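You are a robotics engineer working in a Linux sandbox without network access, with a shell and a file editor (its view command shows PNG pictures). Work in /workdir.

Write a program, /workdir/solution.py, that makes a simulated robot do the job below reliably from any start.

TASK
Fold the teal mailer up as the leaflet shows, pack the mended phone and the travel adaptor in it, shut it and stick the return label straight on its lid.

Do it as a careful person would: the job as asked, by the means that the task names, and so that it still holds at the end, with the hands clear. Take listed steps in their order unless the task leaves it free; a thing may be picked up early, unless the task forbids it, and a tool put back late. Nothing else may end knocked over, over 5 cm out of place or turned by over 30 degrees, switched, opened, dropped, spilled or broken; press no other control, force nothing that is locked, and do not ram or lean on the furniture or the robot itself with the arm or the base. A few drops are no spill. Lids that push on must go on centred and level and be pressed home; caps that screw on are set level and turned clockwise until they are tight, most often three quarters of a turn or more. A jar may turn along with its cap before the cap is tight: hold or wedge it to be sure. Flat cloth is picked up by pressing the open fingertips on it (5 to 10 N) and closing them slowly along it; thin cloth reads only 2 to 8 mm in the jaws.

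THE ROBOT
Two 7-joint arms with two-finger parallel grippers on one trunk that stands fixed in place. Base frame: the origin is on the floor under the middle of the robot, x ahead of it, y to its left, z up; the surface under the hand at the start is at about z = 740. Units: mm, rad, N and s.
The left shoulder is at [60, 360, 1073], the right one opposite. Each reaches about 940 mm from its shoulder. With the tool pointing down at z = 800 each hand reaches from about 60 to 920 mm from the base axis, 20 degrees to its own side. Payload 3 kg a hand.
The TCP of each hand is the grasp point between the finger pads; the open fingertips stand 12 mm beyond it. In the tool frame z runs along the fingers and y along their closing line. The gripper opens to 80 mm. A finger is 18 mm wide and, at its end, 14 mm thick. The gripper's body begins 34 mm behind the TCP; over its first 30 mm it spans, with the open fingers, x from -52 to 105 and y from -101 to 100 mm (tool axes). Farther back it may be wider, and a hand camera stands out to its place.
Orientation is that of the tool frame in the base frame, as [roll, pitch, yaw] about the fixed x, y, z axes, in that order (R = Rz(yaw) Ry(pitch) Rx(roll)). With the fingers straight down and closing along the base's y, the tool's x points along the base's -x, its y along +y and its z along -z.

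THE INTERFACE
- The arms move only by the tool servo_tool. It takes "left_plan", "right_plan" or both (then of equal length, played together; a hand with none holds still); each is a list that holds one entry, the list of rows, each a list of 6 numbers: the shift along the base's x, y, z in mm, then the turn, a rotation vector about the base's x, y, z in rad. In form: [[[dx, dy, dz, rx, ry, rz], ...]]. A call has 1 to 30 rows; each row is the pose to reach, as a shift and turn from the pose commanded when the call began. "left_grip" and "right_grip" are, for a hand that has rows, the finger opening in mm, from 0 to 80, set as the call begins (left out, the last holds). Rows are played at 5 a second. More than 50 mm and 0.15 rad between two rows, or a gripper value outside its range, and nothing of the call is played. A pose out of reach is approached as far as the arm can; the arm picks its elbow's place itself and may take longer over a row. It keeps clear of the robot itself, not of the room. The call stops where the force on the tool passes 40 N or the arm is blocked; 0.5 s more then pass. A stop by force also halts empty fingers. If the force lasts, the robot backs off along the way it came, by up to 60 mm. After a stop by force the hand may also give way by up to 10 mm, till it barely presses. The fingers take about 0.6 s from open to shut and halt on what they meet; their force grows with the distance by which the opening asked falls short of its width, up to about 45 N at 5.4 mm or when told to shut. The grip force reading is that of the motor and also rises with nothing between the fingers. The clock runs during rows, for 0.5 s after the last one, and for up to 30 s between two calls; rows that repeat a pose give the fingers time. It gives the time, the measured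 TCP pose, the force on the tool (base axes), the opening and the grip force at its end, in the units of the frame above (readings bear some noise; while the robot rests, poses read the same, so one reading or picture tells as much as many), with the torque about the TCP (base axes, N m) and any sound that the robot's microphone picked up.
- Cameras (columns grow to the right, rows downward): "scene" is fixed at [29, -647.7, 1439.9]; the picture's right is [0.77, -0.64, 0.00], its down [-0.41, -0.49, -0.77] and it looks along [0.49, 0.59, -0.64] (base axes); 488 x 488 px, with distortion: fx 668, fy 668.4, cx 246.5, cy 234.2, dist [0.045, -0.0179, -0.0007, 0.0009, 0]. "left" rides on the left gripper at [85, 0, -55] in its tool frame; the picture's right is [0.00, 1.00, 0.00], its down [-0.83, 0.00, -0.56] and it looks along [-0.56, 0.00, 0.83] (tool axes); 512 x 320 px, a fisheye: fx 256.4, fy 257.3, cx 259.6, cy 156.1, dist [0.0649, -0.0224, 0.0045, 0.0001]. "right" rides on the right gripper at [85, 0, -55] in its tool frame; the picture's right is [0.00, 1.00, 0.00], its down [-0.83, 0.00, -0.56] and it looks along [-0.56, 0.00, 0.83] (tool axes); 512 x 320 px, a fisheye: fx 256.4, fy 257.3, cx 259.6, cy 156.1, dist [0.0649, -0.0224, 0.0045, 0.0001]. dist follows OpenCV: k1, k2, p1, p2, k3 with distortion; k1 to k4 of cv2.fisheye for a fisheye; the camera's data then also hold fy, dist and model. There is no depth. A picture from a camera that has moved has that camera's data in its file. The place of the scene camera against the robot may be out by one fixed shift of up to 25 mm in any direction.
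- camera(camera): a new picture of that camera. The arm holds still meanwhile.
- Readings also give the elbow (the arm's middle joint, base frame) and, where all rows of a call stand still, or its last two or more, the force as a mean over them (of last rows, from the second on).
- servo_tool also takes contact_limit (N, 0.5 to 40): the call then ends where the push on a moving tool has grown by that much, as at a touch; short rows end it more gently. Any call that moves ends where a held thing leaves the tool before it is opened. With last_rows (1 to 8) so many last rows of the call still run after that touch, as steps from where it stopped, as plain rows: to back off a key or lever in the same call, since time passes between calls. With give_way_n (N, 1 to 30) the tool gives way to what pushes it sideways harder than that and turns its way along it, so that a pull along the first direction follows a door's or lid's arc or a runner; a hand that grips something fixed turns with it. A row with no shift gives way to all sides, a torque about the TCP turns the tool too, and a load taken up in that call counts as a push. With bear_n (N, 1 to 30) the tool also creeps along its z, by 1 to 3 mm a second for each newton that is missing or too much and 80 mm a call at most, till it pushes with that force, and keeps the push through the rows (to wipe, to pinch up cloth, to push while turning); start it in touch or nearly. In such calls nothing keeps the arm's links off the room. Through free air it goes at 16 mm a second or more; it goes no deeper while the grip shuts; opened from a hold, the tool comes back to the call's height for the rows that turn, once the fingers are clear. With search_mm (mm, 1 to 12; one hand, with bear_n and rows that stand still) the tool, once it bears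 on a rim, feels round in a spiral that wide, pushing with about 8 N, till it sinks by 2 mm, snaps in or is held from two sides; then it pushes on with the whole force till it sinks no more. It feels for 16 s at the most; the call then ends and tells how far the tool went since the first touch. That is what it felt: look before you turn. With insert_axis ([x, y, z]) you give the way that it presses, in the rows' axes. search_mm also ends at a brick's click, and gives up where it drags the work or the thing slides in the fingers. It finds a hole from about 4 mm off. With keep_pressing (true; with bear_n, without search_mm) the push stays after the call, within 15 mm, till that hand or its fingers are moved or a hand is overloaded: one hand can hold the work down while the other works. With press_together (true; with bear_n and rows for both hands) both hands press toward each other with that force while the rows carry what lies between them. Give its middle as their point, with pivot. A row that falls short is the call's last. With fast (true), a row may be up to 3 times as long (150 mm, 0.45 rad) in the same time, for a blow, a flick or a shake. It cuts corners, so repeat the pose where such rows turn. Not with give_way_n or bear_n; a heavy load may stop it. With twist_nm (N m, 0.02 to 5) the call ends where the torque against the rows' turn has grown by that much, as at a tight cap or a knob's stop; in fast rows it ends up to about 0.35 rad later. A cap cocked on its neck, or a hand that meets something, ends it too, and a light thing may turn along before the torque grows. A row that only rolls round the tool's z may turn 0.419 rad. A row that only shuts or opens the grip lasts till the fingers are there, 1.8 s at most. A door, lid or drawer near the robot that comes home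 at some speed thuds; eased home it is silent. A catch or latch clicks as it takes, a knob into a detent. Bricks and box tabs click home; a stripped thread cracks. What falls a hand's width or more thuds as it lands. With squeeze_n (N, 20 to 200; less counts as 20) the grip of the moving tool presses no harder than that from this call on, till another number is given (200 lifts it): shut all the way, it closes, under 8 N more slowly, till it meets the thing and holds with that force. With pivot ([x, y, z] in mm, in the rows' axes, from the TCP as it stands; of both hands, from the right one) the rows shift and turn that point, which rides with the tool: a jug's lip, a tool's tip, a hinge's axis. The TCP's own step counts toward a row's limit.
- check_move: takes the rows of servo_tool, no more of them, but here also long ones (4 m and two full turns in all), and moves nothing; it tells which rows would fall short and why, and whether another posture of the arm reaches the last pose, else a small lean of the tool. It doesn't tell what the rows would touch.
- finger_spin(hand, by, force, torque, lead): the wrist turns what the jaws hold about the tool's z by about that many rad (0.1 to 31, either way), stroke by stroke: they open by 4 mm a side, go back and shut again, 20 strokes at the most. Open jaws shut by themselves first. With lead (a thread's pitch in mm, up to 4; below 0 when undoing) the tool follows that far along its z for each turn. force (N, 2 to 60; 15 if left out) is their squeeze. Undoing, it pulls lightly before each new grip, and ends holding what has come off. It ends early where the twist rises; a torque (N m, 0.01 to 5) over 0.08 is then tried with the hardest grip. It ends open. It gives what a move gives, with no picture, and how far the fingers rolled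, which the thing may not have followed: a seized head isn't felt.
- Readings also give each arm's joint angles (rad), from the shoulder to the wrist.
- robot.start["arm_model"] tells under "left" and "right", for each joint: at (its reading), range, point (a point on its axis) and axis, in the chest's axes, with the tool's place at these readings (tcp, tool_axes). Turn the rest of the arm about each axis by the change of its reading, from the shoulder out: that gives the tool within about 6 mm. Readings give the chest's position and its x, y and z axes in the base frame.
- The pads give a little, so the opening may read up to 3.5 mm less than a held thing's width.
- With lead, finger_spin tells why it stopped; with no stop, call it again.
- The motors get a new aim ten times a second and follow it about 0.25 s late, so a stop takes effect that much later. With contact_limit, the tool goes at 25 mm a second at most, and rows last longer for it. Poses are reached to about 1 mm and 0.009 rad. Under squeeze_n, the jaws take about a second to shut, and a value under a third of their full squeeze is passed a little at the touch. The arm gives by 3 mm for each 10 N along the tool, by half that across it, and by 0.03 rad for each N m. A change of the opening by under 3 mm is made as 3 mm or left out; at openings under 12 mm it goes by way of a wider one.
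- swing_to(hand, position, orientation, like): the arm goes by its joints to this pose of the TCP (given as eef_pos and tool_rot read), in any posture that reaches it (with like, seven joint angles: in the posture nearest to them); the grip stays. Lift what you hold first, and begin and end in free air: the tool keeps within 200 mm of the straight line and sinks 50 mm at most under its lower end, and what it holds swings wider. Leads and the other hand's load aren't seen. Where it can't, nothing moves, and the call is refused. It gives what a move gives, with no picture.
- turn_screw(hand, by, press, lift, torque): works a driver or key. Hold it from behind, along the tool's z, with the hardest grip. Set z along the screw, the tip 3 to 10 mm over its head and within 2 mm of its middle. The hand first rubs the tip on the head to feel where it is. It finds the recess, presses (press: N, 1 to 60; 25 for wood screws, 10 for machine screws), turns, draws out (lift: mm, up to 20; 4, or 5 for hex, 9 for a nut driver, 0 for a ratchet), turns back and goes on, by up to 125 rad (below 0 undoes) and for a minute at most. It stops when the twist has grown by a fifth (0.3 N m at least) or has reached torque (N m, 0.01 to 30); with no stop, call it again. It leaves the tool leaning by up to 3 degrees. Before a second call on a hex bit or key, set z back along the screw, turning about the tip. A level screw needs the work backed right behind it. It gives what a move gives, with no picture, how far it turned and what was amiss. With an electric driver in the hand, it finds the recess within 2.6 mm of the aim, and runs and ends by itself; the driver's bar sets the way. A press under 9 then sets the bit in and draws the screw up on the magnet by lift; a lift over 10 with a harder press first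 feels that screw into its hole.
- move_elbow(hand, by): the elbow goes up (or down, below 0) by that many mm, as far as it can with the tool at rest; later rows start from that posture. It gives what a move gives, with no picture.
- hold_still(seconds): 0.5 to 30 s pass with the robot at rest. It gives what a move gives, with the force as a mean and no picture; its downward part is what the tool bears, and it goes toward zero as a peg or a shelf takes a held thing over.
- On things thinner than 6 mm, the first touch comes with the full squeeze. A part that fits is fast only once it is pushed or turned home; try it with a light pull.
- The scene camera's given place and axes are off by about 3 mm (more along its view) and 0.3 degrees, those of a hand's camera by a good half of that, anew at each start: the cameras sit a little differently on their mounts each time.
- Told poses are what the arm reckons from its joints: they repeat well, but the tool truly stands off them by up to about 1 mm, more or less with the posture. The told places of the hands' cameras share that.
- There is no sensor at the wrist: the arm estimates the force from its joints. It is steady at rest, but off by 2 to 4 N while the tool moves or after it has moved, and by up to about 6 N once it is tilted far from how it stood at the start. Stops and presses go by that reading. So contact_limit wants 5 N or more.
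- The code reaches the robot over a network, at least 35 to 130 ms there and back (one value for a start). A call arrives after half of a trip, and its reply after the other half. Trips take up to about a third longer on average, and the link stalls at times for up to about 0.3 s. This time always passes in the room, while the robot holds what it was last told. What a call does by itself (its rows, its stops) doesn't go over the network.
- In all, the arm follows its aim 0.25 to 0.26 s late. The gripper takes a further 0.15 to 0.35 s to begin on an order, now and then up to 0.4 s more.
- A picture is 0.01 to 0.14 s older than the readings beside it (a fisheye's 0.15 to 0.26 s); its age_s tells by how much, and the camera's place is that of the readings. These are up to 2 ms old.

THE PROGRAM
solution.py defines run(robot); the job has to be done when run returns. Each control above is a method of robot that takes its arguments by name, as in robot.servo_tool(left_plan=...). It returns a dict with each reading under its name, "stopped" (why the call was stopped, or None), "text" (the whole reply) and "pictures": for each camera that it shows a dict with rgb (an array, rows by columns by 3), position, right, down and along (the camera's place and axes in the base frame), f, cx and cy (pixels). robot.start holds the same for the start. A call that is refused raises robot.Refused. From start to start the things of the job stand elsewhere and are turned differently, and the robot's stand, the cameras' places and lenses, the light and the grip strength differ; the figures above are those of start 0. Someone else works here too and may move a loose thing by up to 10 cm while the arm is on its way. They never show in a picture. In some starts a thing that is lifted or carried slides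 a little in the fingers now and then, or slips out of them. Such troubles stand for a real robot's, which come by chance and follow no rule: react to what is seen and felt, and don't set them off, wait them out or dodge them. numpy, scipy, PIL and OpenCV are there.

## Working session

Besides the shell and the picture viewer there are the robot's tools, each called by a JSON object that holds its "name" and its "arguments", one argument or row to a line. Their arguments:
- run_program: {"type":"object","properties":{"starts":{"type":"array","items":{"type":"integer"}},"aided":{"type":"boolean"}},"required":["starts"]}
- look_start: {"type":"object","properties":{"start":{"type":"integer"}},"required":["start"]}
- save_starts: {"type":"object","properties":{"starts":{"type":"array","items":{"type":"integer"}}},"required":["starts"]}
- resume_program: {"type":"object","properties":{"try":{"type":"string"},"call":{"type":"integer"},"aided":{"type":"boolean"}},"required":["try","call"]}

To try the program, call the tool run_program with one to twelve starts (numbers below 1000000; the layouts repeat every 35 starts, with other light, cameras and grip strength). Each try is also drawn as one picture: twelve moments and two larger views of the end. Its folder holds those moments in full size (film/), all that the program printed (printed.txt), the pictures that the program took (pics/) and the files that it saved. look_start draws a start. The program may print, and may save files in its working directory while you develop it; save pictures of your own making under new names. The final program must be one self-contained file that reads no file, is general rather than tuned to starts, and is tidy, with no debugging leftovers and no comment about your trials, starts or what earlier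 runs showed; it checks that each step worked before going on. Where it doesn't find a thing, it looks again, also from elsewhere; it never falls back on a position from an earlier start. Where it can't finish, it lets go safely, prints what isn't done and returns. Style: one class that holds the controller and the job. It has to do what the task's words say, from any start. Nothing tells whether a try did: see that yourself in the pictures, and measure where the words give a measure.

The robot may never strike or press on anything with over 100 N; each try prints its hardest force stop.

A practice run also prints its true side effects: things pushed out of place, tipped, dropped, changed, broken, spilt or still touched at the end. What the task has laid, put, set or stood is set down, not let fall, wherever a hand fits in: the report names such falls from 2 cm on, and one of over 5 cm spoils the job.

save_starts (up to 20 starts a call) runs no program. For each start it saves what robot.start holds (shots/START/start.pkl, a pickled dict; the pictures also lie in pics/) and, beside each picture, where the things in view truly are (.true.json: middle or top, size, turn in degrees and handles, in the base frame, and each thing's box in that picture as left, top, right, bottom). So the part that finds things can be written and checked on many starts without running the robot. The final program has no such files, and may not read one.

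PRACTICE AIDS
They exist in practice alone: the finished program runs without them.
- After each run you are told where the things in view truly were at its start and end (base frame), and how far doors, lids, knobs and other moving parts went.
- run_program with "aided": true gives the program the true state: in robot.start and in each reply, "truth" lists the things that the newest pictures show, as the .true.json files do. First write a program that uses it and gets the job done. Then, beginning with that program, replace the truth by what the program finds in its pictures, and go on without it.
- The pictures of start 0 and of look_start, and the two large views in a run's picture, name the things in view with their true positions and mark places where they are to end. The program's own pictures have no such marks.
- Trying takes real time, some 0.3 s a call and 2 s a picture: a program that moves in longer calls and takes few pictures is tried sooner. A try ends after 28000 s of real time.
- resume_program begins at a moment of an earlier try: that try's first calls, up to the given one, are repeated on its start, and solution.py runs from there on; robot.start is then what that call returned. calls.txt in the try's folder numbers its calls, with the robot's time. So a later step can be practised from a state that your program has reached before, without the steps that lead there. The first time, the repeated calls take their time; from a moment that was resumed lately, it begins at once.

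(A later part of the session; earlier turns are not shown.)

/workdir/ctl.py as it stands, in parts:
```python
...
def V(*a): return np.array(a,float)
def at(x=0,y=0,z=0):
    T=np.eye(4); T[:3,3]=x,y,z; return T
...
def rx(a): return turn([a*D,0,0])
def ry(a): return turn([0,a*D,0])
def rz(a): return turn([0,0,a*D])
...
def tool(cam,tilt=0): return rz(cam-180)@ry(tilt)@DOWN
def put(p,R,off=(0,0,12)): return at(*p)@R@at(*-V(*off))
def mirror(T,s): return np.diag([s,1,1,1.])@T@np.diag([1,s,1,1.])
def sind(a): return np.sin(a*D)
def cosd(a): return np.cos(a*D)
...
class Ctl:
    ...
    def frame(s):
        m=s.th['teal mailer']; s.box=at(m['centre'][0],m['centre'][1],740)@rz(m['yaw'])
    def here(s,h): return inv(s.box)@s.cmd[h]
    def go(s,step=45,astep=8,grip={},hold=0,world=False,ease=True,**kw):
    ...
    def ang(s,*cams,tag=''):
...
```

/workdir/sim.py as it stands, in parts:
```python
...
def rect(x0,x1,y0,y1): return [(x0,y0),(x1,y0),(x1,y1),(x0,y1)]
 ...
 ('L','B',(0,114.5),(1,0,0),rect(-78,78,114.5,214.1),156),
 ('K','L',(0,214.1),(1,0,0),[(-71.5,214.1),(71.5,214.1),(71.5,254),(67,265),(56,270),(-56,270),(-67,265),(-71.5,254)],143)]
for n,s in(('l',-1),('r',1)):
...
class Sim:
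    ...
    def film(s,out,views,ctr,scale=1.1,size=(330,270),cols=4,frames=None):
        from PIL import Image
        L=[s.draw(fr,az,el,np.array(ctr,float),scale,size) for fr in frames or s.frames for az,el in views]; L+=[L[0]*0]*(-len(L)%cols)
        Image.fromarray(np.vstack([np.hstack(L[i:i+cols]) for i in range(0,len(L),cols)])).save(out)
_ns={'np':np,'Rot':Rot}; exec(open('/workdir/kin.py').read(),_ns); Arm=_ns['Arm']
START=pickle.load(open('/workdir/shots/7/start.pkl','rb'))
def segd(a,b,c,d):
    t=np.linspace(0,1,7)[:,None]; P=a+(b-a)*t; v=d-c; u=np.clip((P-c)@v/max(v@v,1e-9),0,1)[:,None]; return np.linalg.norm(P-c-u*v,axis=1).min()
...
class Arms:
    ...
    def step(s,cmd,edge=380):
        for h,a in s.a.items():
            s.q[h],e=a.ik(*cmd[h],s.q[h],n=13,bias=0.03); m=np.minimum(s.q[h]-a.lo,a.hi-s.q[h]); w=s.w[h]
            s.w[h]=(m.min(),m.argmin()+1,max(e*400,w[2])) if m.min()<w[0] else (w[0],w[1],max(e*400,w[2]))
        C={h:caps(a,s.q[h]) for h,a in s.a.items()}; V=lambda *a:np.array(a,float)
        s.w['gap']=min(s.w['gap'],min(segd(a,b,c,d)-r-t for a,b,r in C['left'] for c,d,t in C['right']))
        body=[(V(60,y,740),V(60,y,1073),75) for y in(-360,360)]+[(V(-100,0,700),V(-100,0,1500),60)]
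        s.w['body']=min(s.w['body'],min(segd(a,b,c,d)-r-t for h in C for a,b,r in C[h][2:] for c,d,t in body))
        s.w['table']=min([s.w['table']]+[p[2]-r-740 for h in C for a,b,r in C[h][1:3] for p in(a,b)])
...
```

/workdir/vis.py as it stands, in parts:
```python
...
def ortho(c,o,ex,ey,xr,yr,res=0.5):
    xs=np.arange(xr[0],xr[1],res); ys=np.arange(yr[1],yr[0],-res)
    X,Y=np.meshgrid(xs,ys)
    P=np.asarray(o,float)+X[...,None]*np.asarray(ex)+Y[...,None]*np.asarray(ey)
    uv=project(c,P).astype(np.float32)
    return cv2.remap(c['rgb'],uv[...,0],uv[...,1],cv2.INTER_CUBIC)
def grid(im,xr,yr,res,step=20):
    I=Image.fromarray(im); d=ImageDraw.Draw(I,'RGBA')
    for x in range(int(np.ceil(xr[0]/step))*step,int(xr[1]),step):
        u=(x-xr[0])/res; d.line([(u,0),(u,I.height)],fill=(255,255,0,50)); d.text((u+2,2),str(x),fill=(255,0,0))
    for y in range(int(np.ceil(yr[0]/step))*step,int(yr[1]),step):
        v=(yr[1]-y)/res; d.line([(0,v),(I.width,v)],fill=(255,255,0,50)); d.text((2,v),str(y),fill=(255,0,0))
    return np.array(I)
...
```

```bash
cd /workdir && cat > truth.py <<'EOF'
import json,glob
def truth(k):
    T={}
    for f in sorted(glob.glob(f'/workdir/shots/{k}/pics/*.true.json')):
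        j=json.load(open(f)); j=j if isinstance(j,list) else j.get('things',j)
        for x in j: T[x['name']]=x
    return T
EOF
cat vis.py | head -40; python3 - <<'EOF'
from truth import *
for k in range(35):
    T=truth(k); print(k,*[(f"{n[:2]}({T[m]['centre'][0]:.0f},{T[m]['centre'][1]:.0f},{T[m].get('yaw',0):.0f})" if m in T else '-') for n,m in(('M','teal mailer'),('P','mended phone'),('A','travel adaptor'),('F','label feeder'),('L','mailer leaflet'))])
EOF
```

```text
import numpy as np, cv2, pickle, json
from PIL import Image, ImageDraw
def project(c,P):
    P=np.asarray(P,float); d=P-np.asarray(c['position'])
    x=d@np.asarray(c['right']); y=d@np.asarray(c['down']); z=d@np.asarray(c['along'])
    k=c['dist']
    if c['model']=='fisheye':
        r=np.hypot(x,y)+1e-9; t=np.arctan2(r,z); t2=t*t
        td=t*(1+t2*(k[0]+t2*(k[1]+t2*(k[2]+t2*k[3]))))
        u,v=x/r*td,y/r*td
    else:
        a,b=x/z,y/z; r2=a*a+b*b; g=1+r2*(k[0]+r2*(k[1]+r2*k[4]))
        u=a*g+2*k[2]*a*b+k[3]*(r2+2*a*a); v=b*g+k[2]*(r2+2*b*b)+2*k[3]*a*b
    return np.stack([c['cx']+c['f']*u,c['cy']+c['fy']*v],-1)
def ortho(c,o,ex,ey,xr,yr,res=0.5):
    xs=np.arange(xr[0],xr[1],res); ys=np.arange(yr[1],yr[0],-res)
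    X,Y=np.meshgrid(xs,ys)
    P=np.asarray(o,float)+X[...,None]*np.asarray(ex)+Y[...,None]*np.asarray(ey)
    uv=project(c,P).astype(np.float32)
    return cv2.remap(c['rgb'],uv[...,0],uv[...,1],cv2.INTER_CUBIC)
def grid(im,xr,yr,res,step=20):
    I=Image.fromarray(im); d=ImageDraw.Draw(I,'RGBA')
    for x in range(int(np.ceil(xr[0]/step))*step,int(xr[1]),step):
        u=(x-xr[0])/res; d.line([(u,0),(u,I.height)],fill=(255,255,0,50)); d.text((u+2,2),str(x),fill=(255,0,0))
    for y in range(int(np.ceil(yr[0]/step))*step,int(yr[1]),step):
        v=(yr[1]-y)/res; d.line([(0,v),(I.width,v)],fill=(255,255,0,50)); d.text((2,v),str(y),fill=(255,0,0))
    return np.array(I)
def loadpic(f):
    c=json.load(open(f[:-4]+'.json')); c['rgb']=np.array(Image.open(f).convert('RGB')); return c
0 M(532,-63,-57) P(590,217,65) A(414,291,74) F(460,-362,-66) -
1 M(680,85,14) P(718,457,59) A(578,438,134) F(713,-235,-106) -
2 M(641,75,173) P(602,456,102) A(751,308,-15) F(651,-290,-122) -
3 M(554,-30,-59) P(822,317,156) A(475,297,-22) - -
4 M(480,81,-129) P(618,473,143) A(518,350,-72) F(457,-324,-128) -
5 M(574,-74,-124) P(592,206,-99) A(720,185,-52) - -
6 M(597,-81,152) P(626,383,11) A(593,245,172) F(719,-371,-75) -
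7 M(679,139,77) P(676,495,45) A(489,369,130) F(621,-234,-112) -
8 M(571,-22,-53) P(704,385,152) A(498,217,-85) F(732,-267,-118) -
9 M(658,-114,-125) P(674,173,-125) A(529,161,-106) F(649,-371,-121) -
10 M(530,9,-102) P(539,325,-82) A(681,165,-20) - -
11 M(615,148,-124) P(818,464,-37) A(566,396,128) F(573,-260,-108) -
12 M(488,53,-80) P(694,410,159) A(564,344,178) - -
13 M(490,217,-48) P(644,503,94) A(464,521,-69) - L(929,103,-90)
14 M(702,-112,49) P(635,222,-47) A(767,232,158) F(509,-390,-90) -
15 M(582,77,-92) P(656,471,-128) A(673,359,-14) F(595,-245,-57) -
16 M(552,136,-78) P(670,473,72) A(674,359,-48) - -
17 M(639,68,-34) P(595,367,40) A(694,434,-179) F(525,-155,-80) -
18 M(627,129,-161) P(738,386,-52) A(432,356,-173) F(642,-215,-98) -
19 M(651,151,110) P(659,521,90) A(448,335,-11) F(588,-198,-70) -
20 M(614,-105,64) P(601,264,-87) A(529,462,14) - -
21 M(559,129,122) P(621,339,-28) A(745,147,94) F(522,-369,-60) -
22 M(492,-27,-78) P(698,176,-167) A(561,293,45) F(569,-369,-78) -
23 M(603,12,-50) P(787,362,-97) A(543,318,-178) F(799,-220,-117) -
24 M(448,14,-108) P(617,235,-118) A(721,362,-3) F(677,-357,-86) -
25 M(507,-31,-74) P(646,291,-143) A(551,406,-168) F(696,-238,-84) -
26 M(601,114,171) P(662,372,-154) A(539,376,-165) F(589,-380,-90) -
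27 M(595,38,-32) P(541,352,-137) A(660,418,-55) F(511,-286,-88) -
28 M(587,8,-19) P(800,267,174) A(445,183,131) F(577,-368,-51) -
29 M(461,113,-80) P(670,395,2) A(566,511,177) F(600,-255,-72) -
30 M(484,-84,-33) P(456,349,-126) A(666,200,-78) F(699,-360,-104) -
31 M(559,95,-85) P(440,311,17) A(573,496,6) - -
32 M(699,90,35) P(757,345,82) A(541,404,147) F(567,-302,-114) -
33 M(545,33,-99) P(655,378,86) A(496,517,148) F(596,-267,-81) -
34 M(553,53,-116) P(717,467,159) A(838,291,175) - -
```

```bash
cd /workdir && python3 - <<'EOF'
from vis import *; import mont
L=[]
for k in (0,17,21,29):
    st=pickle.load(open(f'shots/{k}/start.pkl','rb')); L.append(st['pictures']['scene']['rgb'])
Image.fromarray(np.vstack([np.hstack(L[:2]),np.hstack(L[2:])])).save('v/m1.png')
EOF
```

```text
(no output)
```

View /workdir/v/m1.png

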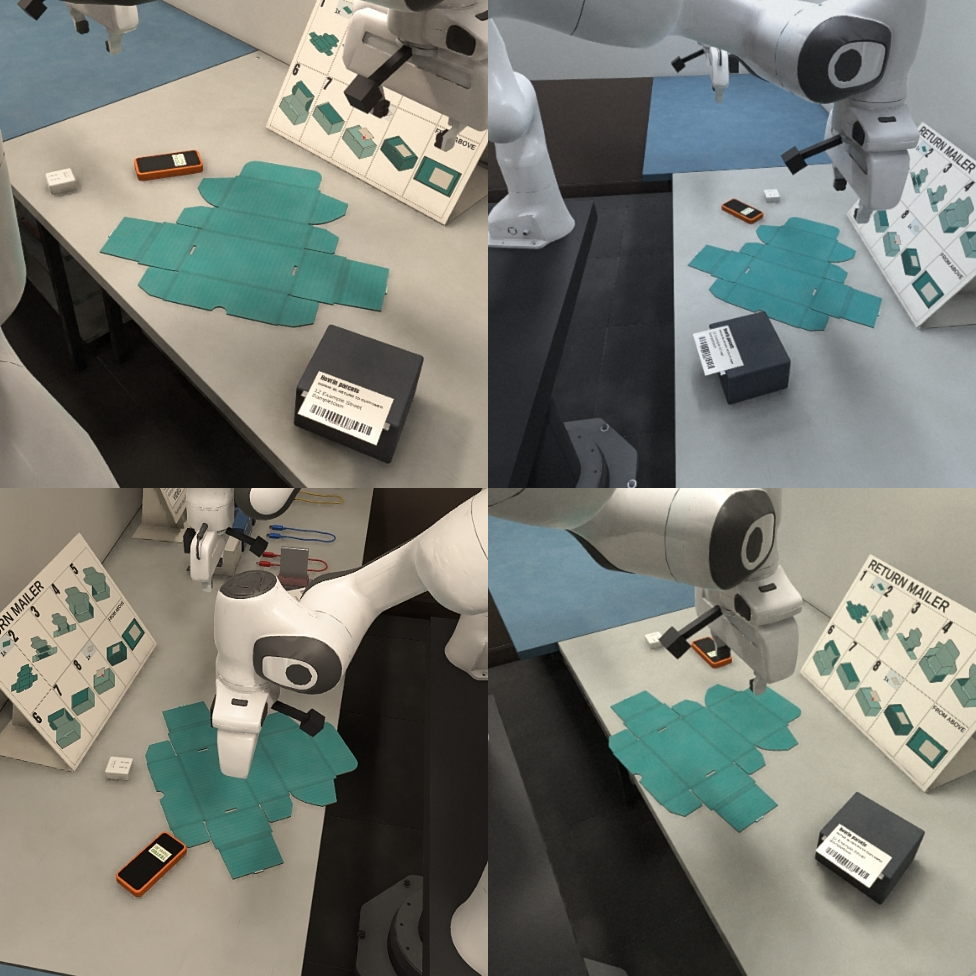

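```bash
cd /workdir && python3 - <<'EOF'
from vis import *
L=[]
for k in (17,21):
    st=pickle.load(open(f'shots/{k}/start.pkl','rb')); c=st['pictures']['scene']
    im=ortho(c,(0,0,740),(1,0,0),(0,1,0),(-50,950),(-500,750),2.0); im=(255*(im/255.)**0.6).astype(np.uint8); L.append(grid(im,(-50,950),(-500,750),2.0,100))
Image.fromarray(np.hstack(L)).save('v/m1.png')
EOF
```

```text
(no output)
```

View /workdir/v/m1.png

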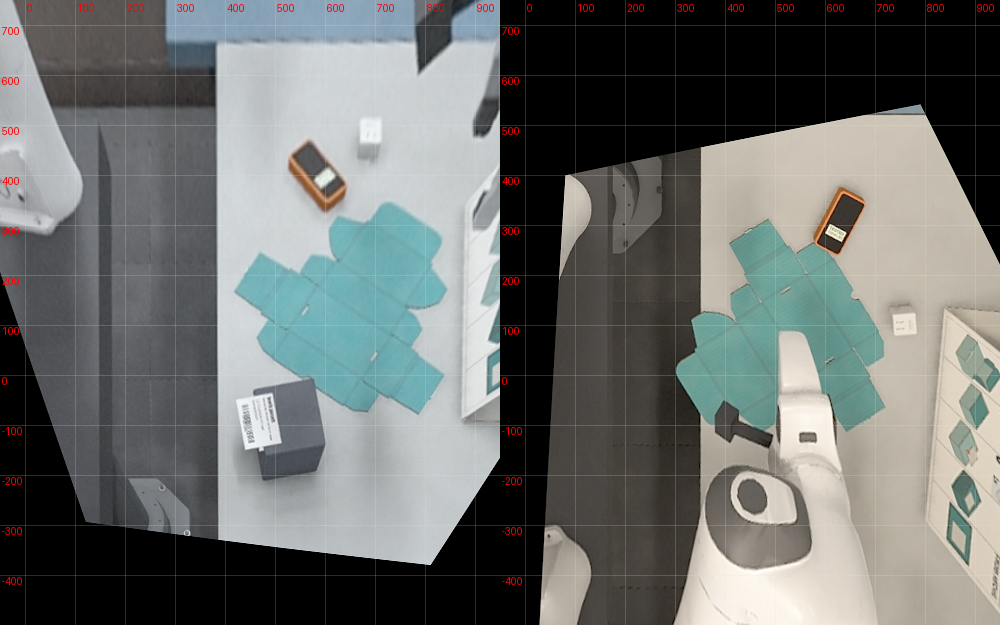

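```bash
cd /workdir && cat > job.py <<'EOF'
FRONT=at(0,-51.5,1.5)@rz(180)
FLAP=at(0,214.1,1.5)
def panel(C,x,a,r,cam,lean=0): return C@rx(a)@at(x,r,0)@rx(-90)@ry(lean)@tool(cam)
def chain(B,L): return at(0,51.5,1.5)@rx(B)@at(0,63,0)@rx(L)@at(0,99.6,0)
SIDE={'left':-1,'right':1}; OTHER={'left':'right','right':'left'}
class Job(Ctl):
    edge=380; wy=100
    def A(s,tag='',cam='scene'):
        if s.local or s.verbose: s.ang(cam,tag=tag)
    verbose=False
    def move(s,h,T,w=None,**kw): return s.go(**{h:T},grip={} if w is None else {h:w},**kw)
    def jaws(s,h,w,hold=3): return s.go(grip={h:w},hold=hold)
    def up(s,h,dz,w=None): s.move(h,at(0,0,dz)@s.here(h),w)
    def back(s,h,d,w=None): s.move(h,s.here(h)@at(0,0,-d),w)
    def home(s,h): s.move(h,at(440,-SIDE[h]*290+s.wy/2,1020)@tool(180),world=True)
    def sense(s,cam='scene'): s.ang(cam,tag='sense'); s.frame()
    def hook(s,C,W,x):
        h='right'; G=lambda a,r=W-10:panel(C,x,a,r,180); R=G(45).copy(); R[:3,3]=0
        under=lambda u,z:put((C@V(x,u,z,1))[:3],R,(0,-22,-10))
        s.move(h,under(W+45,90),44); s.move(h,[under(W+45,-7),under(W,-7)],step=20); s.A('under')
        s.move(h,G(45),step=10); s.A('lifted'); s.jaws(h,0); s.A('shut')
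        return G
    def front(s):
        h='right'; G=s.hook(FRONT,62.5,-35)
        s.move(h,[G(a) for a in range(50,116,5)],astep=6); s.A('bent'); s.move(h,[G(a) for a in range(110,59,-5)]); s.jaws(h,30); s.back(h,90); s.A('free'); s.home(h)
    def wall(s,h,a,r=44): return mirror(panel(FRONT,65,a,r,0,15),-SIDE[h])
    def hold_front(s,h,a=60):
        s.move(h,at(0,0,60)@s.wall(h,a,110),40); s.move(h,[s.wall(h,a,100),s.wall(h,a)],step=20); s.jaws(h,0); s.move(h,[s.wall(h,(a+85)/2),s.wall(h,85)]); s.A('held')
    def drop_front(s,h,a=60):
        s.move(h,[s.wall(h,(a+85)/2),s.wall(h,a)]); s.jaws(h,30); s.move(h,[s.wall(h,a,100),at(0,0,60)@s.wall(h,a,110)])
    def carry(s,h,x,y,turn_by):
        G=at(0,0,1)@s.here(h); m=at(0,42,0); a=s.box@m; goal=rz(turn_by)@s.box; goal[:2,3]=x,y; d=(goal@m-a)[:3,3]
        P=[at(*(a[:3,3]+d*t))@rz(turn_by*t)@at(*-a[:3,3])@s.box for t in np.linspace(0,1,13)]
        s.move(h,[p@G for p in P],world=True,astep=7); s.box=P[-1]; s.move(h,at(0,0,-1)@G); s.A('carried')
    def turn_lid_near(s):
        s.hold_front('left'); s.carry('left',s.edge+228,s.wy,180)
    def flap(s):
        G=s.hook(FLAP,56,-35); s.move('right',[G(a) for a in range(50,111,5)],astep=6); s.A('bent'); s.move('right',[G(a) for a in range(100,69,-10)])
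        s.drop_front('left'); d=at(0,54,0); s.move('right',d@G(70),step=20); s.box=s.box@d; s.A('pulled')
    def tent(s):
        pin=lambda z:put((35,-26,z),tool(0,15),(-9,0,12)); G=lambda B,L,K:panel(chain(B,L),-35,K,46,180)
        s.move('left',pin(130),0); s.move('left',pin(9)); s.move('left',pin(-2.5),step=3); s.A('pinned')
        s.move('right',G(17,-33,80),step=4); s.A('pried')
        for way in ([(30,-44,75),(45,-55,70)],[(60,-66,65),(75,-78,65),(90,-90,60)],[(105,-99,55),(120,-107,50),(130,-113,50),(139,-119,50)]):
            s.move('right',[G(*w) for w in way],step=12); s.A(way[-1])
        s.move('right',[G(120,-100,55),G(100,-82,58),G(76,-63,60)],step=15); s.jaws('right',30); s.back('right',70); s.home('right'); s.up('left',130); s.A('free')
    def turn_front_near(s):
        s.hold_front('left'); s.carry('left',s.edge+110,s.wy,-180)
STAGES=['front','turn_lid_near','flap','tent','turn_front_near']
EOF
cat > off.py <<'EOF'
"""python3 off.py first last [az,el ...] : runs stages of job.py offline, from cached states"""
import sys,pickle,os; from sim import *
src=open('ctl.py').read()+open('job.py').read(); exec(src)
def play(i,j,edge=380,wy=100,save=True,tweak=None):
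    if i==0: r=Sim(pos=(edge+114-35,wy),edge=edge); b=Job(r); b.frame(); b.edge=edge; b.wy=wy
    else: r,d=pickle.load(open(f'v/st{i}.pkl','rb')); b=Job.__new__(Job); b.__dict__.update(d); b.r=r
    r.frames=[]; r.mute=tuple(f'{h}pad{f}~{p}' for h in'<>' for f in'ab' for p in'FK')
    if tweak: tweak(r,b)
    try:
        for k in range(i,j+1):
            print('==',STAGES[k]); getattr(b,STAGES[k])()
            if save: fr=r.frames; r.frames=[]; pickle.dump((r,{n:v for n,v in b.__dict__.items() if n!='r'}),open(f'v/st{k+1}.pkl','wb')); r.frames=fr
    except Halt as e: b.ang(tag='HALT '+str(e))
    return r,b
if __name__=='__main__':
    r,b=play(int(sys.argv[1]),int(sys.argv[2])); views=[tuple(map(float,a.split(','))) for a in sys.argv[3:]]
    if views: r.film('v/m1.png',[v[:2] for v in views],(b.box@V(0,views[0][3] if len(views[0])>3 else 40,70,1))[:3],scale=views[0][2] if len(views[0])>2 else .8,cols=4)
EOF
python3 off.py 0 4 | cut -c1-210
```

```text
== front
[3] under | base [-0.9 17.2  1.5] yaw -89.3 tilt 0 | >finb~F:0 | l:j4 0.34 r:j4 0.60 gap 173 body 125 tab 63
[5] lifted | base [-0.7 31.3  1.5] yaw -88.3 tilt 0 | >finb~F:0 | l:j4 0.34 r:j4 0.76 gap 224 body 171 tab 72
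[7] shut | base [-0.7 31.3  1.5] yaw -88.3 tilt 0 |  | l:j4 0.34 r:j4 0.76 gap 224 body 171 tab 130
[9] bent | base [-0.7 31.3  1.5] yaw -88.3 tilt 0 |  | l:j4 0.34 r:j4 0.77 gap 139 body 171 tab 148
[13] free | base [-0.7 31.3  1.5] yaw -88.3 tilt 0 |  | l:j4 0.34 r:j4 0.62 gap 139 body 171 tab 171Traceback (most recent call last):
  File "/workdir/off.py", line 16, in <module>
    r,b=play(int(sys.argv[1]),int(sys.argv[2])); views=[tuple(map(float,a.split(','))) for a in sys.argv[3:]]
        ~~~~^^^^^^^^^^^^^^^^^^^^^^^^^^^^^^^^^^^
  File "/workdir/off.py", line 12, in play
    if save: fr=r.frames; r.frames=[]; pickle.dump((r,{n:v for n,v in b.__dict__.items() if n!='r'}),open(f'v/st{k+1}.pkl','wb')); r.frames=fr
                                       ~~~~~~~~~~~^^^^^^^^^^^^^^^^^^^^^^^^^^^^^^^^^^^^^^^^^^^^^^^^^^^^^^^^^^^^^^^^^^^^^^^^^^^^^^^
_pickle.PicklingError: Can't pickle <class 'Arm'>: attribute lookup Arm on builtins failed
```

```bash
cd /workdir && sed -i 's/R,(0,-22,-10))/R,(0,22,-10))/; s/under(W,-7)\]/under(W+2,-7)]/' job.py && sed -i "s/^_ns={'np':np,'Rot':Rot}; exec(open('\/workdir\/kin.py').read(),_ns); Arm=_ns\['Arm'\]/exec(open('\/workdir\/kin.py').read())/" sim.py && python3 off.py 0 4 | cut -c1-210
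```

```text
== front
[3] under | base [-0.  -0.   1.5] yaw -90.0 tilt 0 |  | l:j4 0.34 r:j4 0.62 gap 166 body 155 tab 94
[5] lifted | base [-0.1  4.  20.5] yaw -89.9 tilt 4 | >fina~F:0 | l:j4 0.34 r:j4 0.76 gap 224 body 171 tab 103
[7] shut B=4 F=18 L=3 | base [-0.8 25.8  5.2] yaw -89.5 tilt 4 |  | l:j4 0.34 r:j4 0.76 gap 224 body 171 tab 130
[9] bent B=2 F=10 | base [-0.3 55.8  1.6] yaw -89.7 tilt 0 | >finb~F:5 | l:j4 0.34 r:j4 0.77 gap 139 body 171 tab 148
[13] free B=2 F=10 | base [-0.3 55.8  1.6] yaw -89.7 tilt 0 |  | l:j4 0.34 r:j4 0.62 gap 139 body 171 tab 171
== turn_lid_near
[19] held B=2 F=10 | base [-0.3 55.8  1.6] yaw -89.7 tilt 0 |  | l:j4 0.02 MISS 162 r:j4 0.34 gap 190 body 48 tab 120
[23] carried B=2 F=10 | base [ 0.3 93.2  1.6] yaw -89.7 tilt 0 |  | l:j4 0.25 r:j4 0.42 gap 53 body 141 tab 167
== flap
[26] under B=2 F=10 | base [ 0.3 93.2  1.6] yaw -89.7 tilt 0 |  | l:j7 0.28 r:j4 0.29 gap 1 body 148 tab 94
[28] lifted B=2 F=10 | base [ 0.3 93.2  1.6] yaw -89.7 tilt 0 |  | l:j7 0.28 r:j4 0.75 gap 40 body 191 tab 102
[30] shut B=2 F=10 | base [ 0.3 93.2  1.6] yaw -89.7 tilt 0 |  | l:j7 0.28 r:j4 0.75 gap 40 body 193 tab 125
[32] bent B=2 F=10 | base [ 0.3 93.2  1.7] yaw -89.7 tilt 0 |  | l:j7 0.28 r:j4 0.76 gap -56 body 210 tab 143
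[38] pulled B=2 F=9 | base [ 0.3 39.2  1.7] yaw -89.7 tilt 0 |  | l:j4 0.03 MISS 56 r:j4 0.70 gap -52 body 223 tab 161
== tent
[43] pinned F=9 | base [ 0.3 39.2  2.4] yaw -89.7 tilt 1 | <fina~B:9 <finb~B:9 | l:j4 0.04 MISS 51 r:j4 0.70 gap 61 body 223 tab 156
[45] pried F=9 | base [ 0.3 39.2  2.4] yaw -89.7 tilt 1 | <fina~B:9 <finb~B:9 | l:j4 1.02 r:j4 0.71 gap 96 body 213 tab 156
[47] (45, -55, 70) F=9 | base [ 0.3 39.2  2.4] yaw -89.7 tilt 1 | <fina~B:9 <finb~B:9 | l:j4 1.02 r:j4 0.69 gap 100 body 210 tab 156
[49] (90, -90, 60) F=9 | base [ 0.3 39.2  2.3] yaw -89.7 tilt 1 | <fina~B:9 <finb~B:9 | l:j4 1.02 r:j4 0.69 gap 55 body 214 tab 156
[51] (139, -119, 50) F=9 | base [ 0.3 39.2  2.3] yaw -89.7 tilt 1 | <fina~B:9 <finb~B:9 | l:j4 1.02 r:j4 0.72 gap -3 body 241 tab 156
[57] free F=9 | base [ 0.3 39.2  1.6] yaw -89.7 tilt 0 | <fina~B:9 <finb~B:9 | l:j4 0.97 r:j4 0.40 gap -1 body 209 tab 156
== turn_front_near
[63] held F=9 | base [ 0.3 39.2  1.6] yaw -89.7 tilt 0 |  | l:j7 0.04 MISS 4 r:j4 0.42 gap 133 body 217 tab 158
[67] carried F=9 | base [-0.3 24.8  1.7] yaw -89.7 tilt 0 |  | l:j7 0.12 r:j4 0.42 gap 46 body 189 tab 166
```

```bash
cd /workdir && python3 - <<'EOF'
s=open('job.py').read()
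a=s.index("    def front(s):"); b=s.index("    def carry(")
s=s[:a]+'''    def pin(s,x,y,cam,lean):
        P=lambda z:put((x,y,z),tool(cam,lean),(-9,0,12))
        s.move('left',P(130),0); s.move('left',P(9)); s.move('left',P(-2.5),step=3); s.A('pinned')
    def front(s):
        h='right'; s.pin(-60,10,180,25); G=s.hook(FRONT,62.5,-35); s.up('left',120); s.home('left')
        s.move(h,[G(a) for a in range(50,116,5)],astep=6); s.A('bent'); s.move(h,[G(a) for a in range(110,79,-10)])
        d=at(0,50,0); s.move(h,d@G(80)); s.box=s.box@d
        s.move(h,[G(70),G(60)]); s.jaws(h,30); s.back(h,90); s.A('free'); s.home(h)
    def wall(s,side,a,r=44,lean=15): return mirror(panel(FRONT,65,a,r,0,lean),-side)
    def hold_front(s,h,side,lean=15,a=60):
        W=lambda a,r=44:s.wall(side,a,r,lean)
        s.move(h,at(0,0,60)@W(a,110),40); s.move(h,[W(a,100),W(a)],step=20); s.jaws(h,0); s.move(h,[W((a+85)/2),W(85)]); s.A('held'); s.held=side,lean
    def drop_front(s,h,a=60):
        W=lambda a,r=44:s.wall(s.held[0],a,r,s.held[1])
        s.move(h,[W((a+85)/2),W(a)]); s.jaws(h,30); s.move(h,[W(a,100),at(0,0,60)@W(a,110)])
'''+s[b:]
s=s.replace("s.hold_front('left'); s.carry('left',s.edge+228,s.wy,180)","s.hold_front('left',1,5); s.carry('left',s.edge+235,s.wy,-180)")
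s=s.replace("s.hold_front('left'); s.carry('left',s.edge+110,s.wy,-180)","s.hold_front('left',1,5); s.carry('left',s.edge+130,s.wy,180); s.drop_front('left'); s.home('left')")
s=s.replace("""pin=lambda z:put((35,-26,z),tool(0,15),(-9,0,12)); G=""","G=").replace("""        s.move('left',pin(130),0); s.move('left',pin(9)); s.move('left',pin(-2.5),step=3); s.A('pinned')
""","""        s.pin(55,-26,0,20)
""")
s=s.replace("s.drop_front('left'); d=at(0,54,0)","s.drop_front('left'); d=at(0,60,0)")
open('job.py','w').write(s)
EOF
python3 off.py 0 4 | cut -c1-210
```

```text
== front
[4] pinned | base [ 0.  -0.   1.5] yaw -90.0 tilt 0 | <fina~base:9 <finb~base:9 | l:j4 0.35 r:j4 0.98 gap 77 body 177 tab 145
[7] under | base [ 0.  -0.   1.5] yaw -90.0 tilt 0 | <fina~base:9 <finb~base:9 | l:j4 0.74 r:j4 0.62 gap -31 body 155 tab 94
[9] lifted F=25 | base [0.  0.  1.5] yaw -90.0 tilt 0 | <fina~base:9 <finb~base:9 >fina~F:2 | l:j4 0.74 r:j4 0.76 gap 18 body 198 tab 103
[11] shut F=45 | base [0.1 0.3 1.5] yaw -89.8 tilt 0 | <fina~base:9 <finb~base:9 | l:j4 0.74 r:j4 0.76 gap 18 body 202 tab 130
[15] bent F=114 | base [0.1 0.5 1.6] yaw -89.9 tilt 0 | <fina~base:2 <finb~base:3 | l:j4 0.37 r:j4 0.76 gap 17 body 201 tab 130
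[21] free F=60 | base [0.3 0.3 1.5] yaw -90.0 tilt 0 |  | l:j4 0.37 r:j4 0.70 gap 128 body 201 tab 171
== turn_lid_near
[27] held F=84 | base [0.3 0.3 1.6] yaw -90.0 tilt 0 |  | l:j7 0.02 r:j4 0.38 gap 111 body 138 tab 119
[31] carried F=84 | base [-0.3  0.4  1.8] yaw 90.2 tilt 0 |  | l:j4 0.55 r:j4 0.42 gap 125 body 217 tab 186
== flap
[34] under F=84 | base [-0.3  0.3  1.9] yaw 90.1 tilt 0 |  | l:j2 0.55 r:j4 0.30 gap 21 body 155 tab 94
[36] lifted B=4 F=84 L=3 | base [-0.2  0.1  1.9] yaw 90.2 tilt 0 | >fina~K:1 | l:j2 0.54 r:j4 0.76 gap 59 body 198 tab 102
[38] shut F=83 L=4 K=40 | base [-0.9  5.3  1.7] yaw 89.7 tilt 0 | >fina~K:25 >finb~K:1 | l:j2 0.54 r:j4 0.76 gap 57 body 200 tab 125
[40] bent F=86 L=14 K=96 | base [-0.1 -2.8  1.5] yaw 90.3 tilt 0 | >fina~K:28 >finb~K:38 >palm~K:30 | l:j2 0.53 r:j4 0.77 gap -22 body 214 tab 143
[46] pulled F=53 L=3 K=67 | base [-0.1  1.8  1.9] yaw 90.1 tilt 0 | >fina~K:57 >finb~K:63 >palm~K:59 | l:j1 0.34 r:j4 0.70 gap -20 body 223 tab 163
== tent
[50] pinned F=42 L=2 K=68 | base [-0.2  1.6  1.5] yaw 90.1 tilt 0 | <fina~base:7 <finb~base:11 <palm~F:6 >fina~K:53 >finb~K:60 | l:j2 0.38 r:j4 0.70 gap -49 body 223 tab 148
[52] pried B=7 F=42 L=-14 K=70 | base [ 0.7 -2.9  1.5] yaw 90.4 tilt 0 | <fina~base:11 <finb~base:17 <palm~F:3 | l:j2 0.41 r:j4 0.71 gap -40 body 214 tab 148
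[54] (45, -55, 70) B=5 F=42 L=11 K=45 | base [  0.8 -12.    1.5] yaw 90.4 tilt 0 | <fina~base:16 <finb~base:22 <palm~F:3 >fina~K:12 >finb~K:12 | l:j2 0.43 r:j4 0.69 gap -41 body 211 tab 148
[56] (90, -90, 60) F=45 L=42 K=19 | base [  1.8 -33.3   1.5] yaw 90.9 tilt 0 | <fina~base:21 <finb~base:23 <palm~F:5 >fina~K:56 >finb~K:28 | l:j2 0.45 r:j4 0.69 gap -83 body 214 tab 148
[58] HALT force right 53 F=47 L=59 K=9 | base [  2.4 -47.1   1.5] yaw 91.4 tilt 0 | <fina~base:15 <finb~base:21 >fina~K:52 >finb~K:51 | l:j2 0.47 r:j4 0.73 gap -101 body 241 tab 149
```

```bash
cd /workdir && python3 - <<'EOF'
s=open('job.py').read()
s=s.replace("""    def pin(s,x,y,cam,lean):
        P=lambda z:put((x,y,z),tool(cam,lean),(-9,0,12))""","""    def pin(s,x,y,R,off=(-9,0,12)):
        P=lambda z:put((x,y,z),R,off)""")
s=s.replace("s.pin(-60,10,180,25); G=s.hook(FRONT,62.5,-35); s.up('left',120); s.home('left')","s.pin(-70,10,tool(180,30)); G=s.hook(FRONT,62.5,-50); s.up('left',120); s.home('left')")
a=s.index("    def flap(s):"); b=s.index("    def turn_front_near")
s=s[:a]+'''    def flap(s):
        s.drop_front('left'); s.pin(62,150,tool(0,30)); G=s.hook(FLAP,56,-50); s.up('left',120); s.move('left',put((150,-26,150),tool(-90)))
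        s.move('right',[G(a) for a in range(50,111,5)],astep=6); s.A('bent'); s.move('right',[G(a) for a in range(100,69,-10)])
        d=at(0,55,0); s.move('right',d@G(70),step=20); s.box=s.box@d; s.A('pulled')
    def tent(s):
        G=lambda B,L,K:panel(chain(B,L),-50,K,46,180)
        s.pin(65,-26,ry(12)@tool(-90),(0,-12,12))
        s.move('right',G(17,-33,80),step=4); s.A('pried')
        for way in ([(30,-44,75),(45,-55,70)],[(60,-66,65),(75,-78,65),(90,-90,60)],[(105,-101,55),(120,-112,50),(130,-119,45),(139,-126,45)]):
            s.move('right',[G(*w) for w in way],step=12); s.A(way[-1])
        s.move('right',[G(120,-107,50),G(100,-88,55),G(76,-66,58)],step=15); s.jaws('right',30); s.back('right',70); s.home('right'); s.up('left',130); s.A('free')
'''+s[b:]
open('job.py','w').write(s)
EOF
python3 off.py 0 4 -90,15,0.8,60 | cut -c1-210
```

```text
== front
[4] pinned | base [ 0.  -0.   1.5] yaw -90.0 tilt 0 | <fina~base:9 <finb~base:9 | l:j4 0.36 r:j4 0.98 gap 71 body 177 tab 137
[7] under | base [ 0.  -0.   1.5] yaw -90.0 tilt 0 | <fina~base:9 <finb~base:9 | l:j4 0.76 r:j4 0.59 gap -32 body 152 tab 94
[9] lifted F=25 | base [-0.  -0.   1.7] yaw -90.0 tilt 0 | <fina~base:9 <finb~base:9 >fina~F:2 | l:j4 0.76 r:j4 0.72 gap 21 body 195 tab 103
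[11] shut F=44 | base [0.3 0.6 1.5] yaw -89.6 tilt 0 | <fina~base:9 <finb~base:9 | l:j4 0.76 r:j4 0.72 gap 21 body 199 tab 130
[15] bent F=114 | base [0.3 0.6 1.5] yaw -89.8 tilt 0 | <fina~base:2 <finb~base:3 | l:j4 0.37 r:j4 0.72 gap 31 body 199 tab 130
[21] free F=60 | base [0.6 0.3 1.5] yaw -90.0 tilt 0 |  | l:j4 0.37 r:j4 0.66 gap 143 body 201 tab 171
== turn_lid_near
[27] held F=84 | base [0.6 0.2 1.6] yaw -90.0 tilt 0 |  | l:j7 0.02 r:j4 0.37 gap 111 body 138 tab 119
[31] carried F=84 | base [0.  0.4 1.8] yaw 90.2 tilt 0 |  | l:j4 0.55 r:j4 0.42 gap 125 body 217 tab 186
== flap
[38] pinned F=60 | base [ 0.2 -0.   2.4] yaw 90.0 tilt 1 | <fina~L:9 <finb~L:9 | l:j1 0.33 r:j4 0.42 gap 133 body 217 tab 137
[41] under F=60 | base [ 0.2 -0.   2.4] yaw 90.0 tilt 1 | <fina~L:9 <finb~L:9 | l:j2 0.50 r:j4 0.28 gap -73 body 152 tab 94
[43] lifted F=60 K=23 | base [0.1 0.  2.4] yaw 90.0 tilt 1 | <fina~L:9 <finb~L:9 >fina~K:1 | l:j2 0.58 r:j4 0.71 gap -39 body 195 tab 102
[45] shut F=59 K=45 | base [ 0.6 -0.3  1.5] yaw 90.3 tilt 0 | <fina~L:12 <finb~L:10 | l:j2 0.59 r:j4 0.71 gap -39 body 197 tab 125
[49] bent F=54 L=2 K=108 | base [-0.7 -1.3  1.6] yaw 89.9 tilt 0 | <fina~L:2 <finb~L:3 >fina~K:49 >finb~K:53 | l:j7 0.27 r:j4 0.71 gap -23 body 197 tab 125
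[52] pulled F=52 L=2 K=68 | base [2.3 1.8 3.2] yaw 90.5 tilt 1 | >fina~K:55 >finb~K:60 | l:j7 0.25 r:j4 0.68 gap 115 body 239 tab 184
== tent
[56] pinned F=53 L=2 K=68 | base [0.  1.8 1.5] yaw 90.0 tilt 0 | <finb~base:28 >fina~K:60 >finb~K:61 | l:j7 0.02 MISS 8 r:j4 0.67 gap 91 body 239 tab 159
[58] pried B=6 F=53 L=-12 K=69 | base [ 1.5 -2.9  1.5] yaw 90.5 tilt 0 | <finb~base:27 | l:j7 0.02 MISS 7 r:j4 0.68 gap 100 body 224 tab 159
[60] (45, -55, 70) B=8 F=53 L=7 K=46 | base [  1.3 -11.9   1.4] yaw 90.4 tilt 0 | <finb~base:31 >fina~K:21 >finb~K:17 | l:j7 0.02 MISS 6 r:j4 0.66 gap 94 body 217 tab 159
[62] (90, -90, 60) F=54 L=45 K=16 | base [  2.9 -25.7   1.5] yaw 91.3 tilt 0 | <cam~F:15 <finb~base:31 >fina~K:53 >finb~K:40 | l:j7 0.02 MISS 5 r:j4 0.66 gap 55 body 225 tab 159
[64] HALT force right 57 F=54 L=53 K=7 | base [  3.  -26.8   1.4] yaw 91.7 tilt 0 | <cam~F:16 <finb~base:12 >fina~K:54 >finb~K:38 | l:j7 0.02 MISS 5 r:j4 0.70 gap 51 body 254 tab 159
```

View /workdir/v/m1.png

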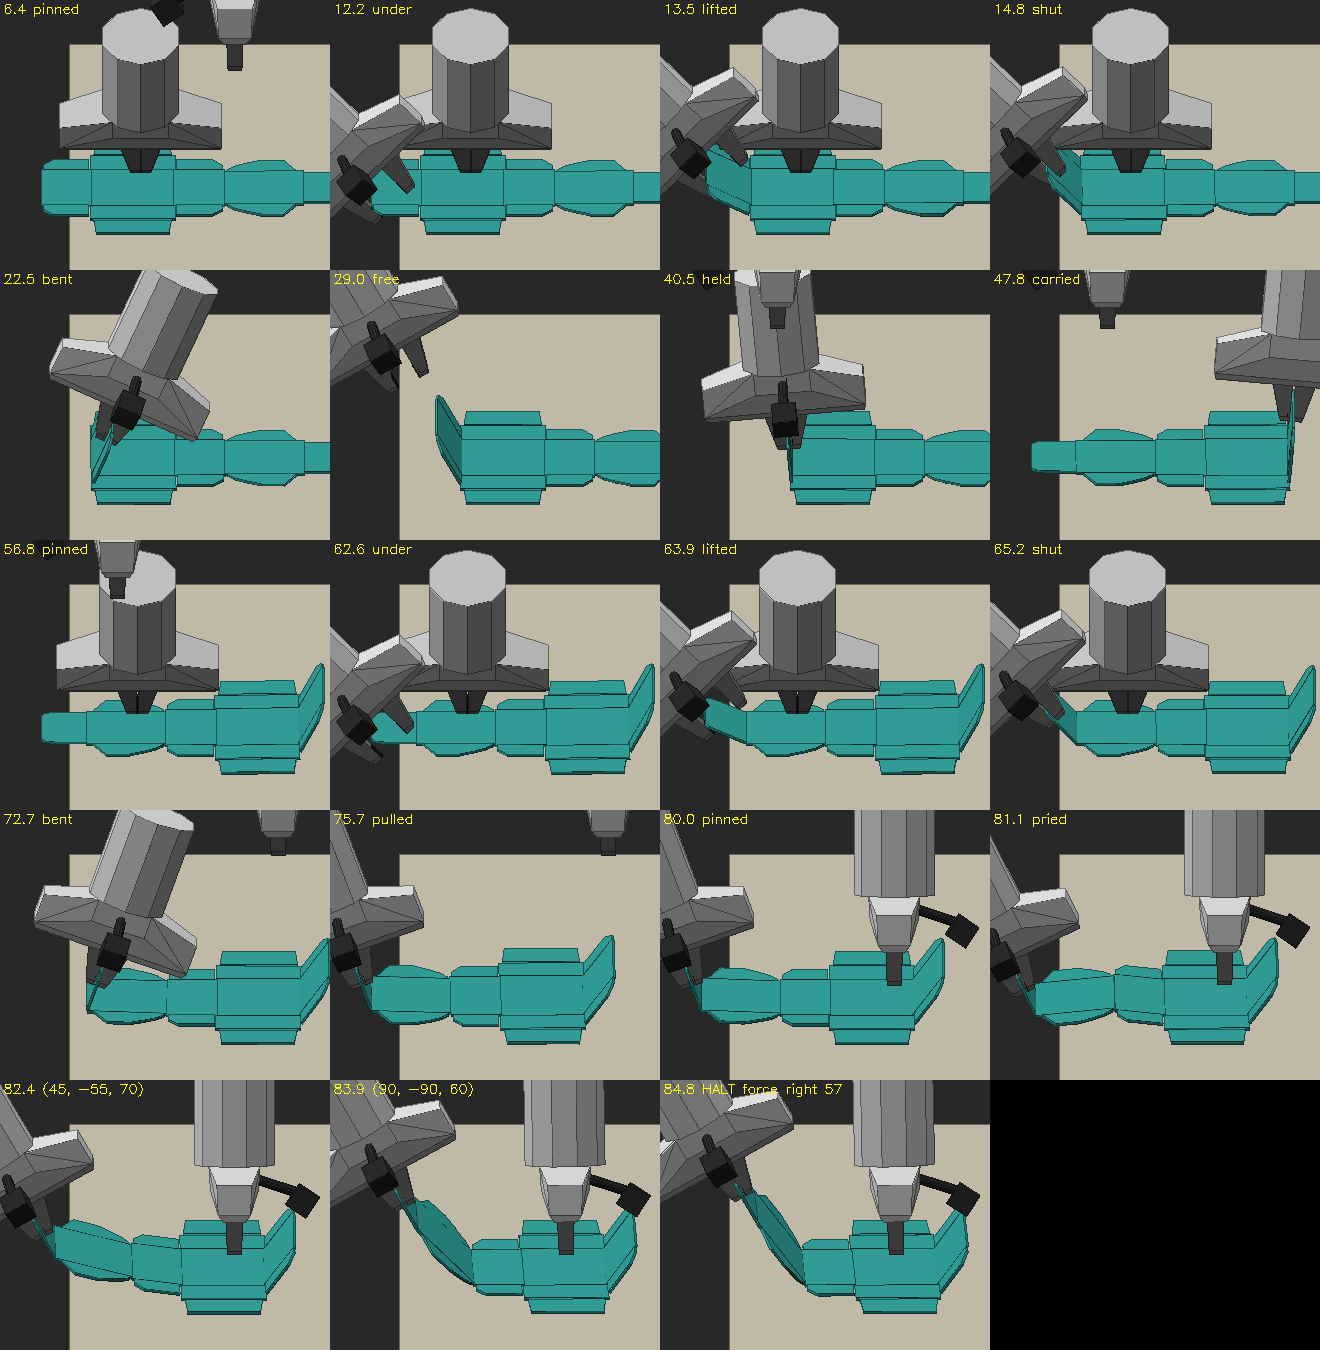

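```bash
cd /workdir && python3 - <<'EOF'
s=open('sim.py').read()
s=s.replace("[(-71.5,214.1),(71.5,214.1),(71.5,254),(67,265),(56,270),(-56,270),(-67,265),(-71.5,254)],143)","rect(-71,71,214.1,270),143)")
s=s.replace("""s.w['gap']=min(s.w['gap'],min(segd(a,b,c,d)-r-t for a,b,r in C['left'] for c,d,t in C['right']))""","""g=min((segd(a,b,c,d)-r-t,i,j) for i,(a,b,r) in enumerate(C['left']) for j,(c,d,t) in enumerate(C['right']))
        if g[0]<s.w['gap']: s.w['gap']=g[0]; s.w['pair']='UFWLPCT'[g[1]]+'UFWLPCT'[g[2]]""").replace("""gap {w['gap']:.0f} body {w['body']:.0f} tab {w['table']:.0f}\"""","""gap {w['gap']:.0f}{w.get('pair','')}\"+(f\" body {w['body']:.0f}\" if w['body']<60 else '')+(f\" tab {w['table']:.0f}\" if w['table']<40 else '')""")
open('sim.py','w').write(s)
s=open('job.py').read()
a=s.index("        d=at(0,55,0); s.move('right',d@G(70)"); b=s.index("            s.move('right',[G(*w) for w in way]")
s=s[:a]+'''        d=at(0,85,0); s.move('right',d@G(80),step=20); s.box=s.box@d; s.A('pulled')
    def tent(s):
        G=lambda B,L,K:panel(chain(B,L),-50,K,46,180)
        s.pin(65,-26,ry(10)@tool(-90),(0,-12,9))
        slope=lambda B:np.degrees(np.arctan2(63*sind(B),150-51.5-63*cosd(B)))
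        s.move('right',[G(B,-B-slope(B),80+slope(B)) for B in(4,8,12,16,20)],step=5); s.A('pried')
        for way in ([(33,-58,100),(46,-66,85)],[(60,-73,70),(75,-82,65),(90,-92,60)],[(105,-102,55),(120,-112,50),(130,-119,45),(139,-126,45)]):
'''+s[b:]
s=s.replace("[G(a) for a in range(100,69,-10)]","[G(a) for a in range(100,79,-10)]")
open('job.py','w').write(s)
EOF
python3 off.py 0 4 | cut -c1-210 | tail -22
```

```text
[15] bent F=114 | base [0.3 0.6 1.5] yaw -89.8 tilt 0 | <fina~base:2 <finb~base:3 | l:j4 0.37 r:j4 0.72 gap 31LP
[21] free F=60 | base [0.5 0.3 1.5] yaw -90.0 tilt 0 |  | l:j4 0.37 r:j4 0.66 gap 143PL
== turn_lid_near
[27] held F=84 | base [0.6 0.3 1.6] yaw -90.0 tilt 0 |  | l:j7 0.02 r:j4 0.37 gap 111LP
[31] carried F=84 | base [-0.   0.4  1.8] yaw 90.2 tilt 0 |  | l:j4 0.55 r:j4 0.42 gap 125LP
== flap
[38] pinned F=60 | base [ 0.2 -0.   2.4] yaw 90.0 tilt 1 | <fina~L:9 <finb~L:9 | l:j1 0.33 r:j4 0.42 gap 133LP
[41] under F=60 | base [ 0.2 -0.   2.4] yaw 90.0 tilt 1 | <fina~L:9 <finb~L:9 | l:j2 0.50 r:j4 0.28 gap -73FW
[43] lifted F=60 K=23 | base [0.1 0.  2.3] yaw 90.0 tilt 1 | <fina~L:9 <finb~L:9 >fina~K:1 | l:j2 0.58 r:j4 0.71 gap -39FW
[45] shut F=60 K=44 | base [ 1.3 -0.8  2.3] yaw 90.6 tilt 1 | <fina~L:8 <finb~L:9 | l:j2 0.59 r:j4 0.71 gap -39FW
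[49] bent F=60 K=109 | base [ 0.2 -0.4  2.1] yaw 90.2 tilt 1 | <fina~L:2 <finb~L:3 | l:j7 0.27 r:j4 0.71 gap -23FF
[52] pulled F=59 K=79 | base [-1.  -0.9  1.6] yaw 90.0 tilt 0 |  | l:j7 0.25 r:j4 0.64 gap 115FL
== tent
[56] pinned F=59 K=79 | base [-1.  -0.8  1.5] yaw 90.0 tilt 0 | <finb~base:27 | l:j7 0.02 MISS 8 r:j4 0.64 gap 55FL
[58] pried B=17 F=59 L=-42 K=106 | base [-1.  -0.6  1.5] yaw 90.0 tilt 0 | <finb~base:27 | l:j7 0.02 MISS 7 r:j4 0.65 gap 59FL
[60] (46, -66, 85) B=41 F=59 L=-59 K=83 | base [-0.9 -1.8  1.5] yaw 90.3 tilt 0 | <finb~base:28 | l:j7 0.02 MISS 5 r:j4 0.65 gap 67FL
[62] (90, -92, 60) B=85 F=59 L=-87 K=60 | base [-0.8 -2.1  1.5] yaw 90.4 tilt 0 | <finb~base:27 | l:j7 0.02 MISS 5 r:j4 0.63 gap 52FP
[64] (139, -126, 45) B=132 F=59 L=-121 K=48 | base [-0.7 -2.6  1.5] yaw 90.6 tilt 0 | <finb~base:27 | l:j7 0.02 MISS 5 r:j4 0.65 gap 26FP
[70] free B=67 F=59 L=-61 K=57 | base [-0.7 -2.2  1.5] yaw 90.4 tilt 0 | <finb~base:27 | l:j7 0.02 MISS 5 r:j4 0.35 gap 19FW
== turn_front_near
[75] held B=65 F=84 L=-61 K=57 | base [ 0.1 -0.   2.1] yaw 90.2 tilt 1 |  | l:j7 0.40 r:j4 0.42 gap 204FP
[79] carried B=62 F=84 L=-58 K=57 | base [0.2 0.4 2.2] yaw -90.1 tilt 1 |  | l:j4 0.49 r:j4 0.42 gap 110LP
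```

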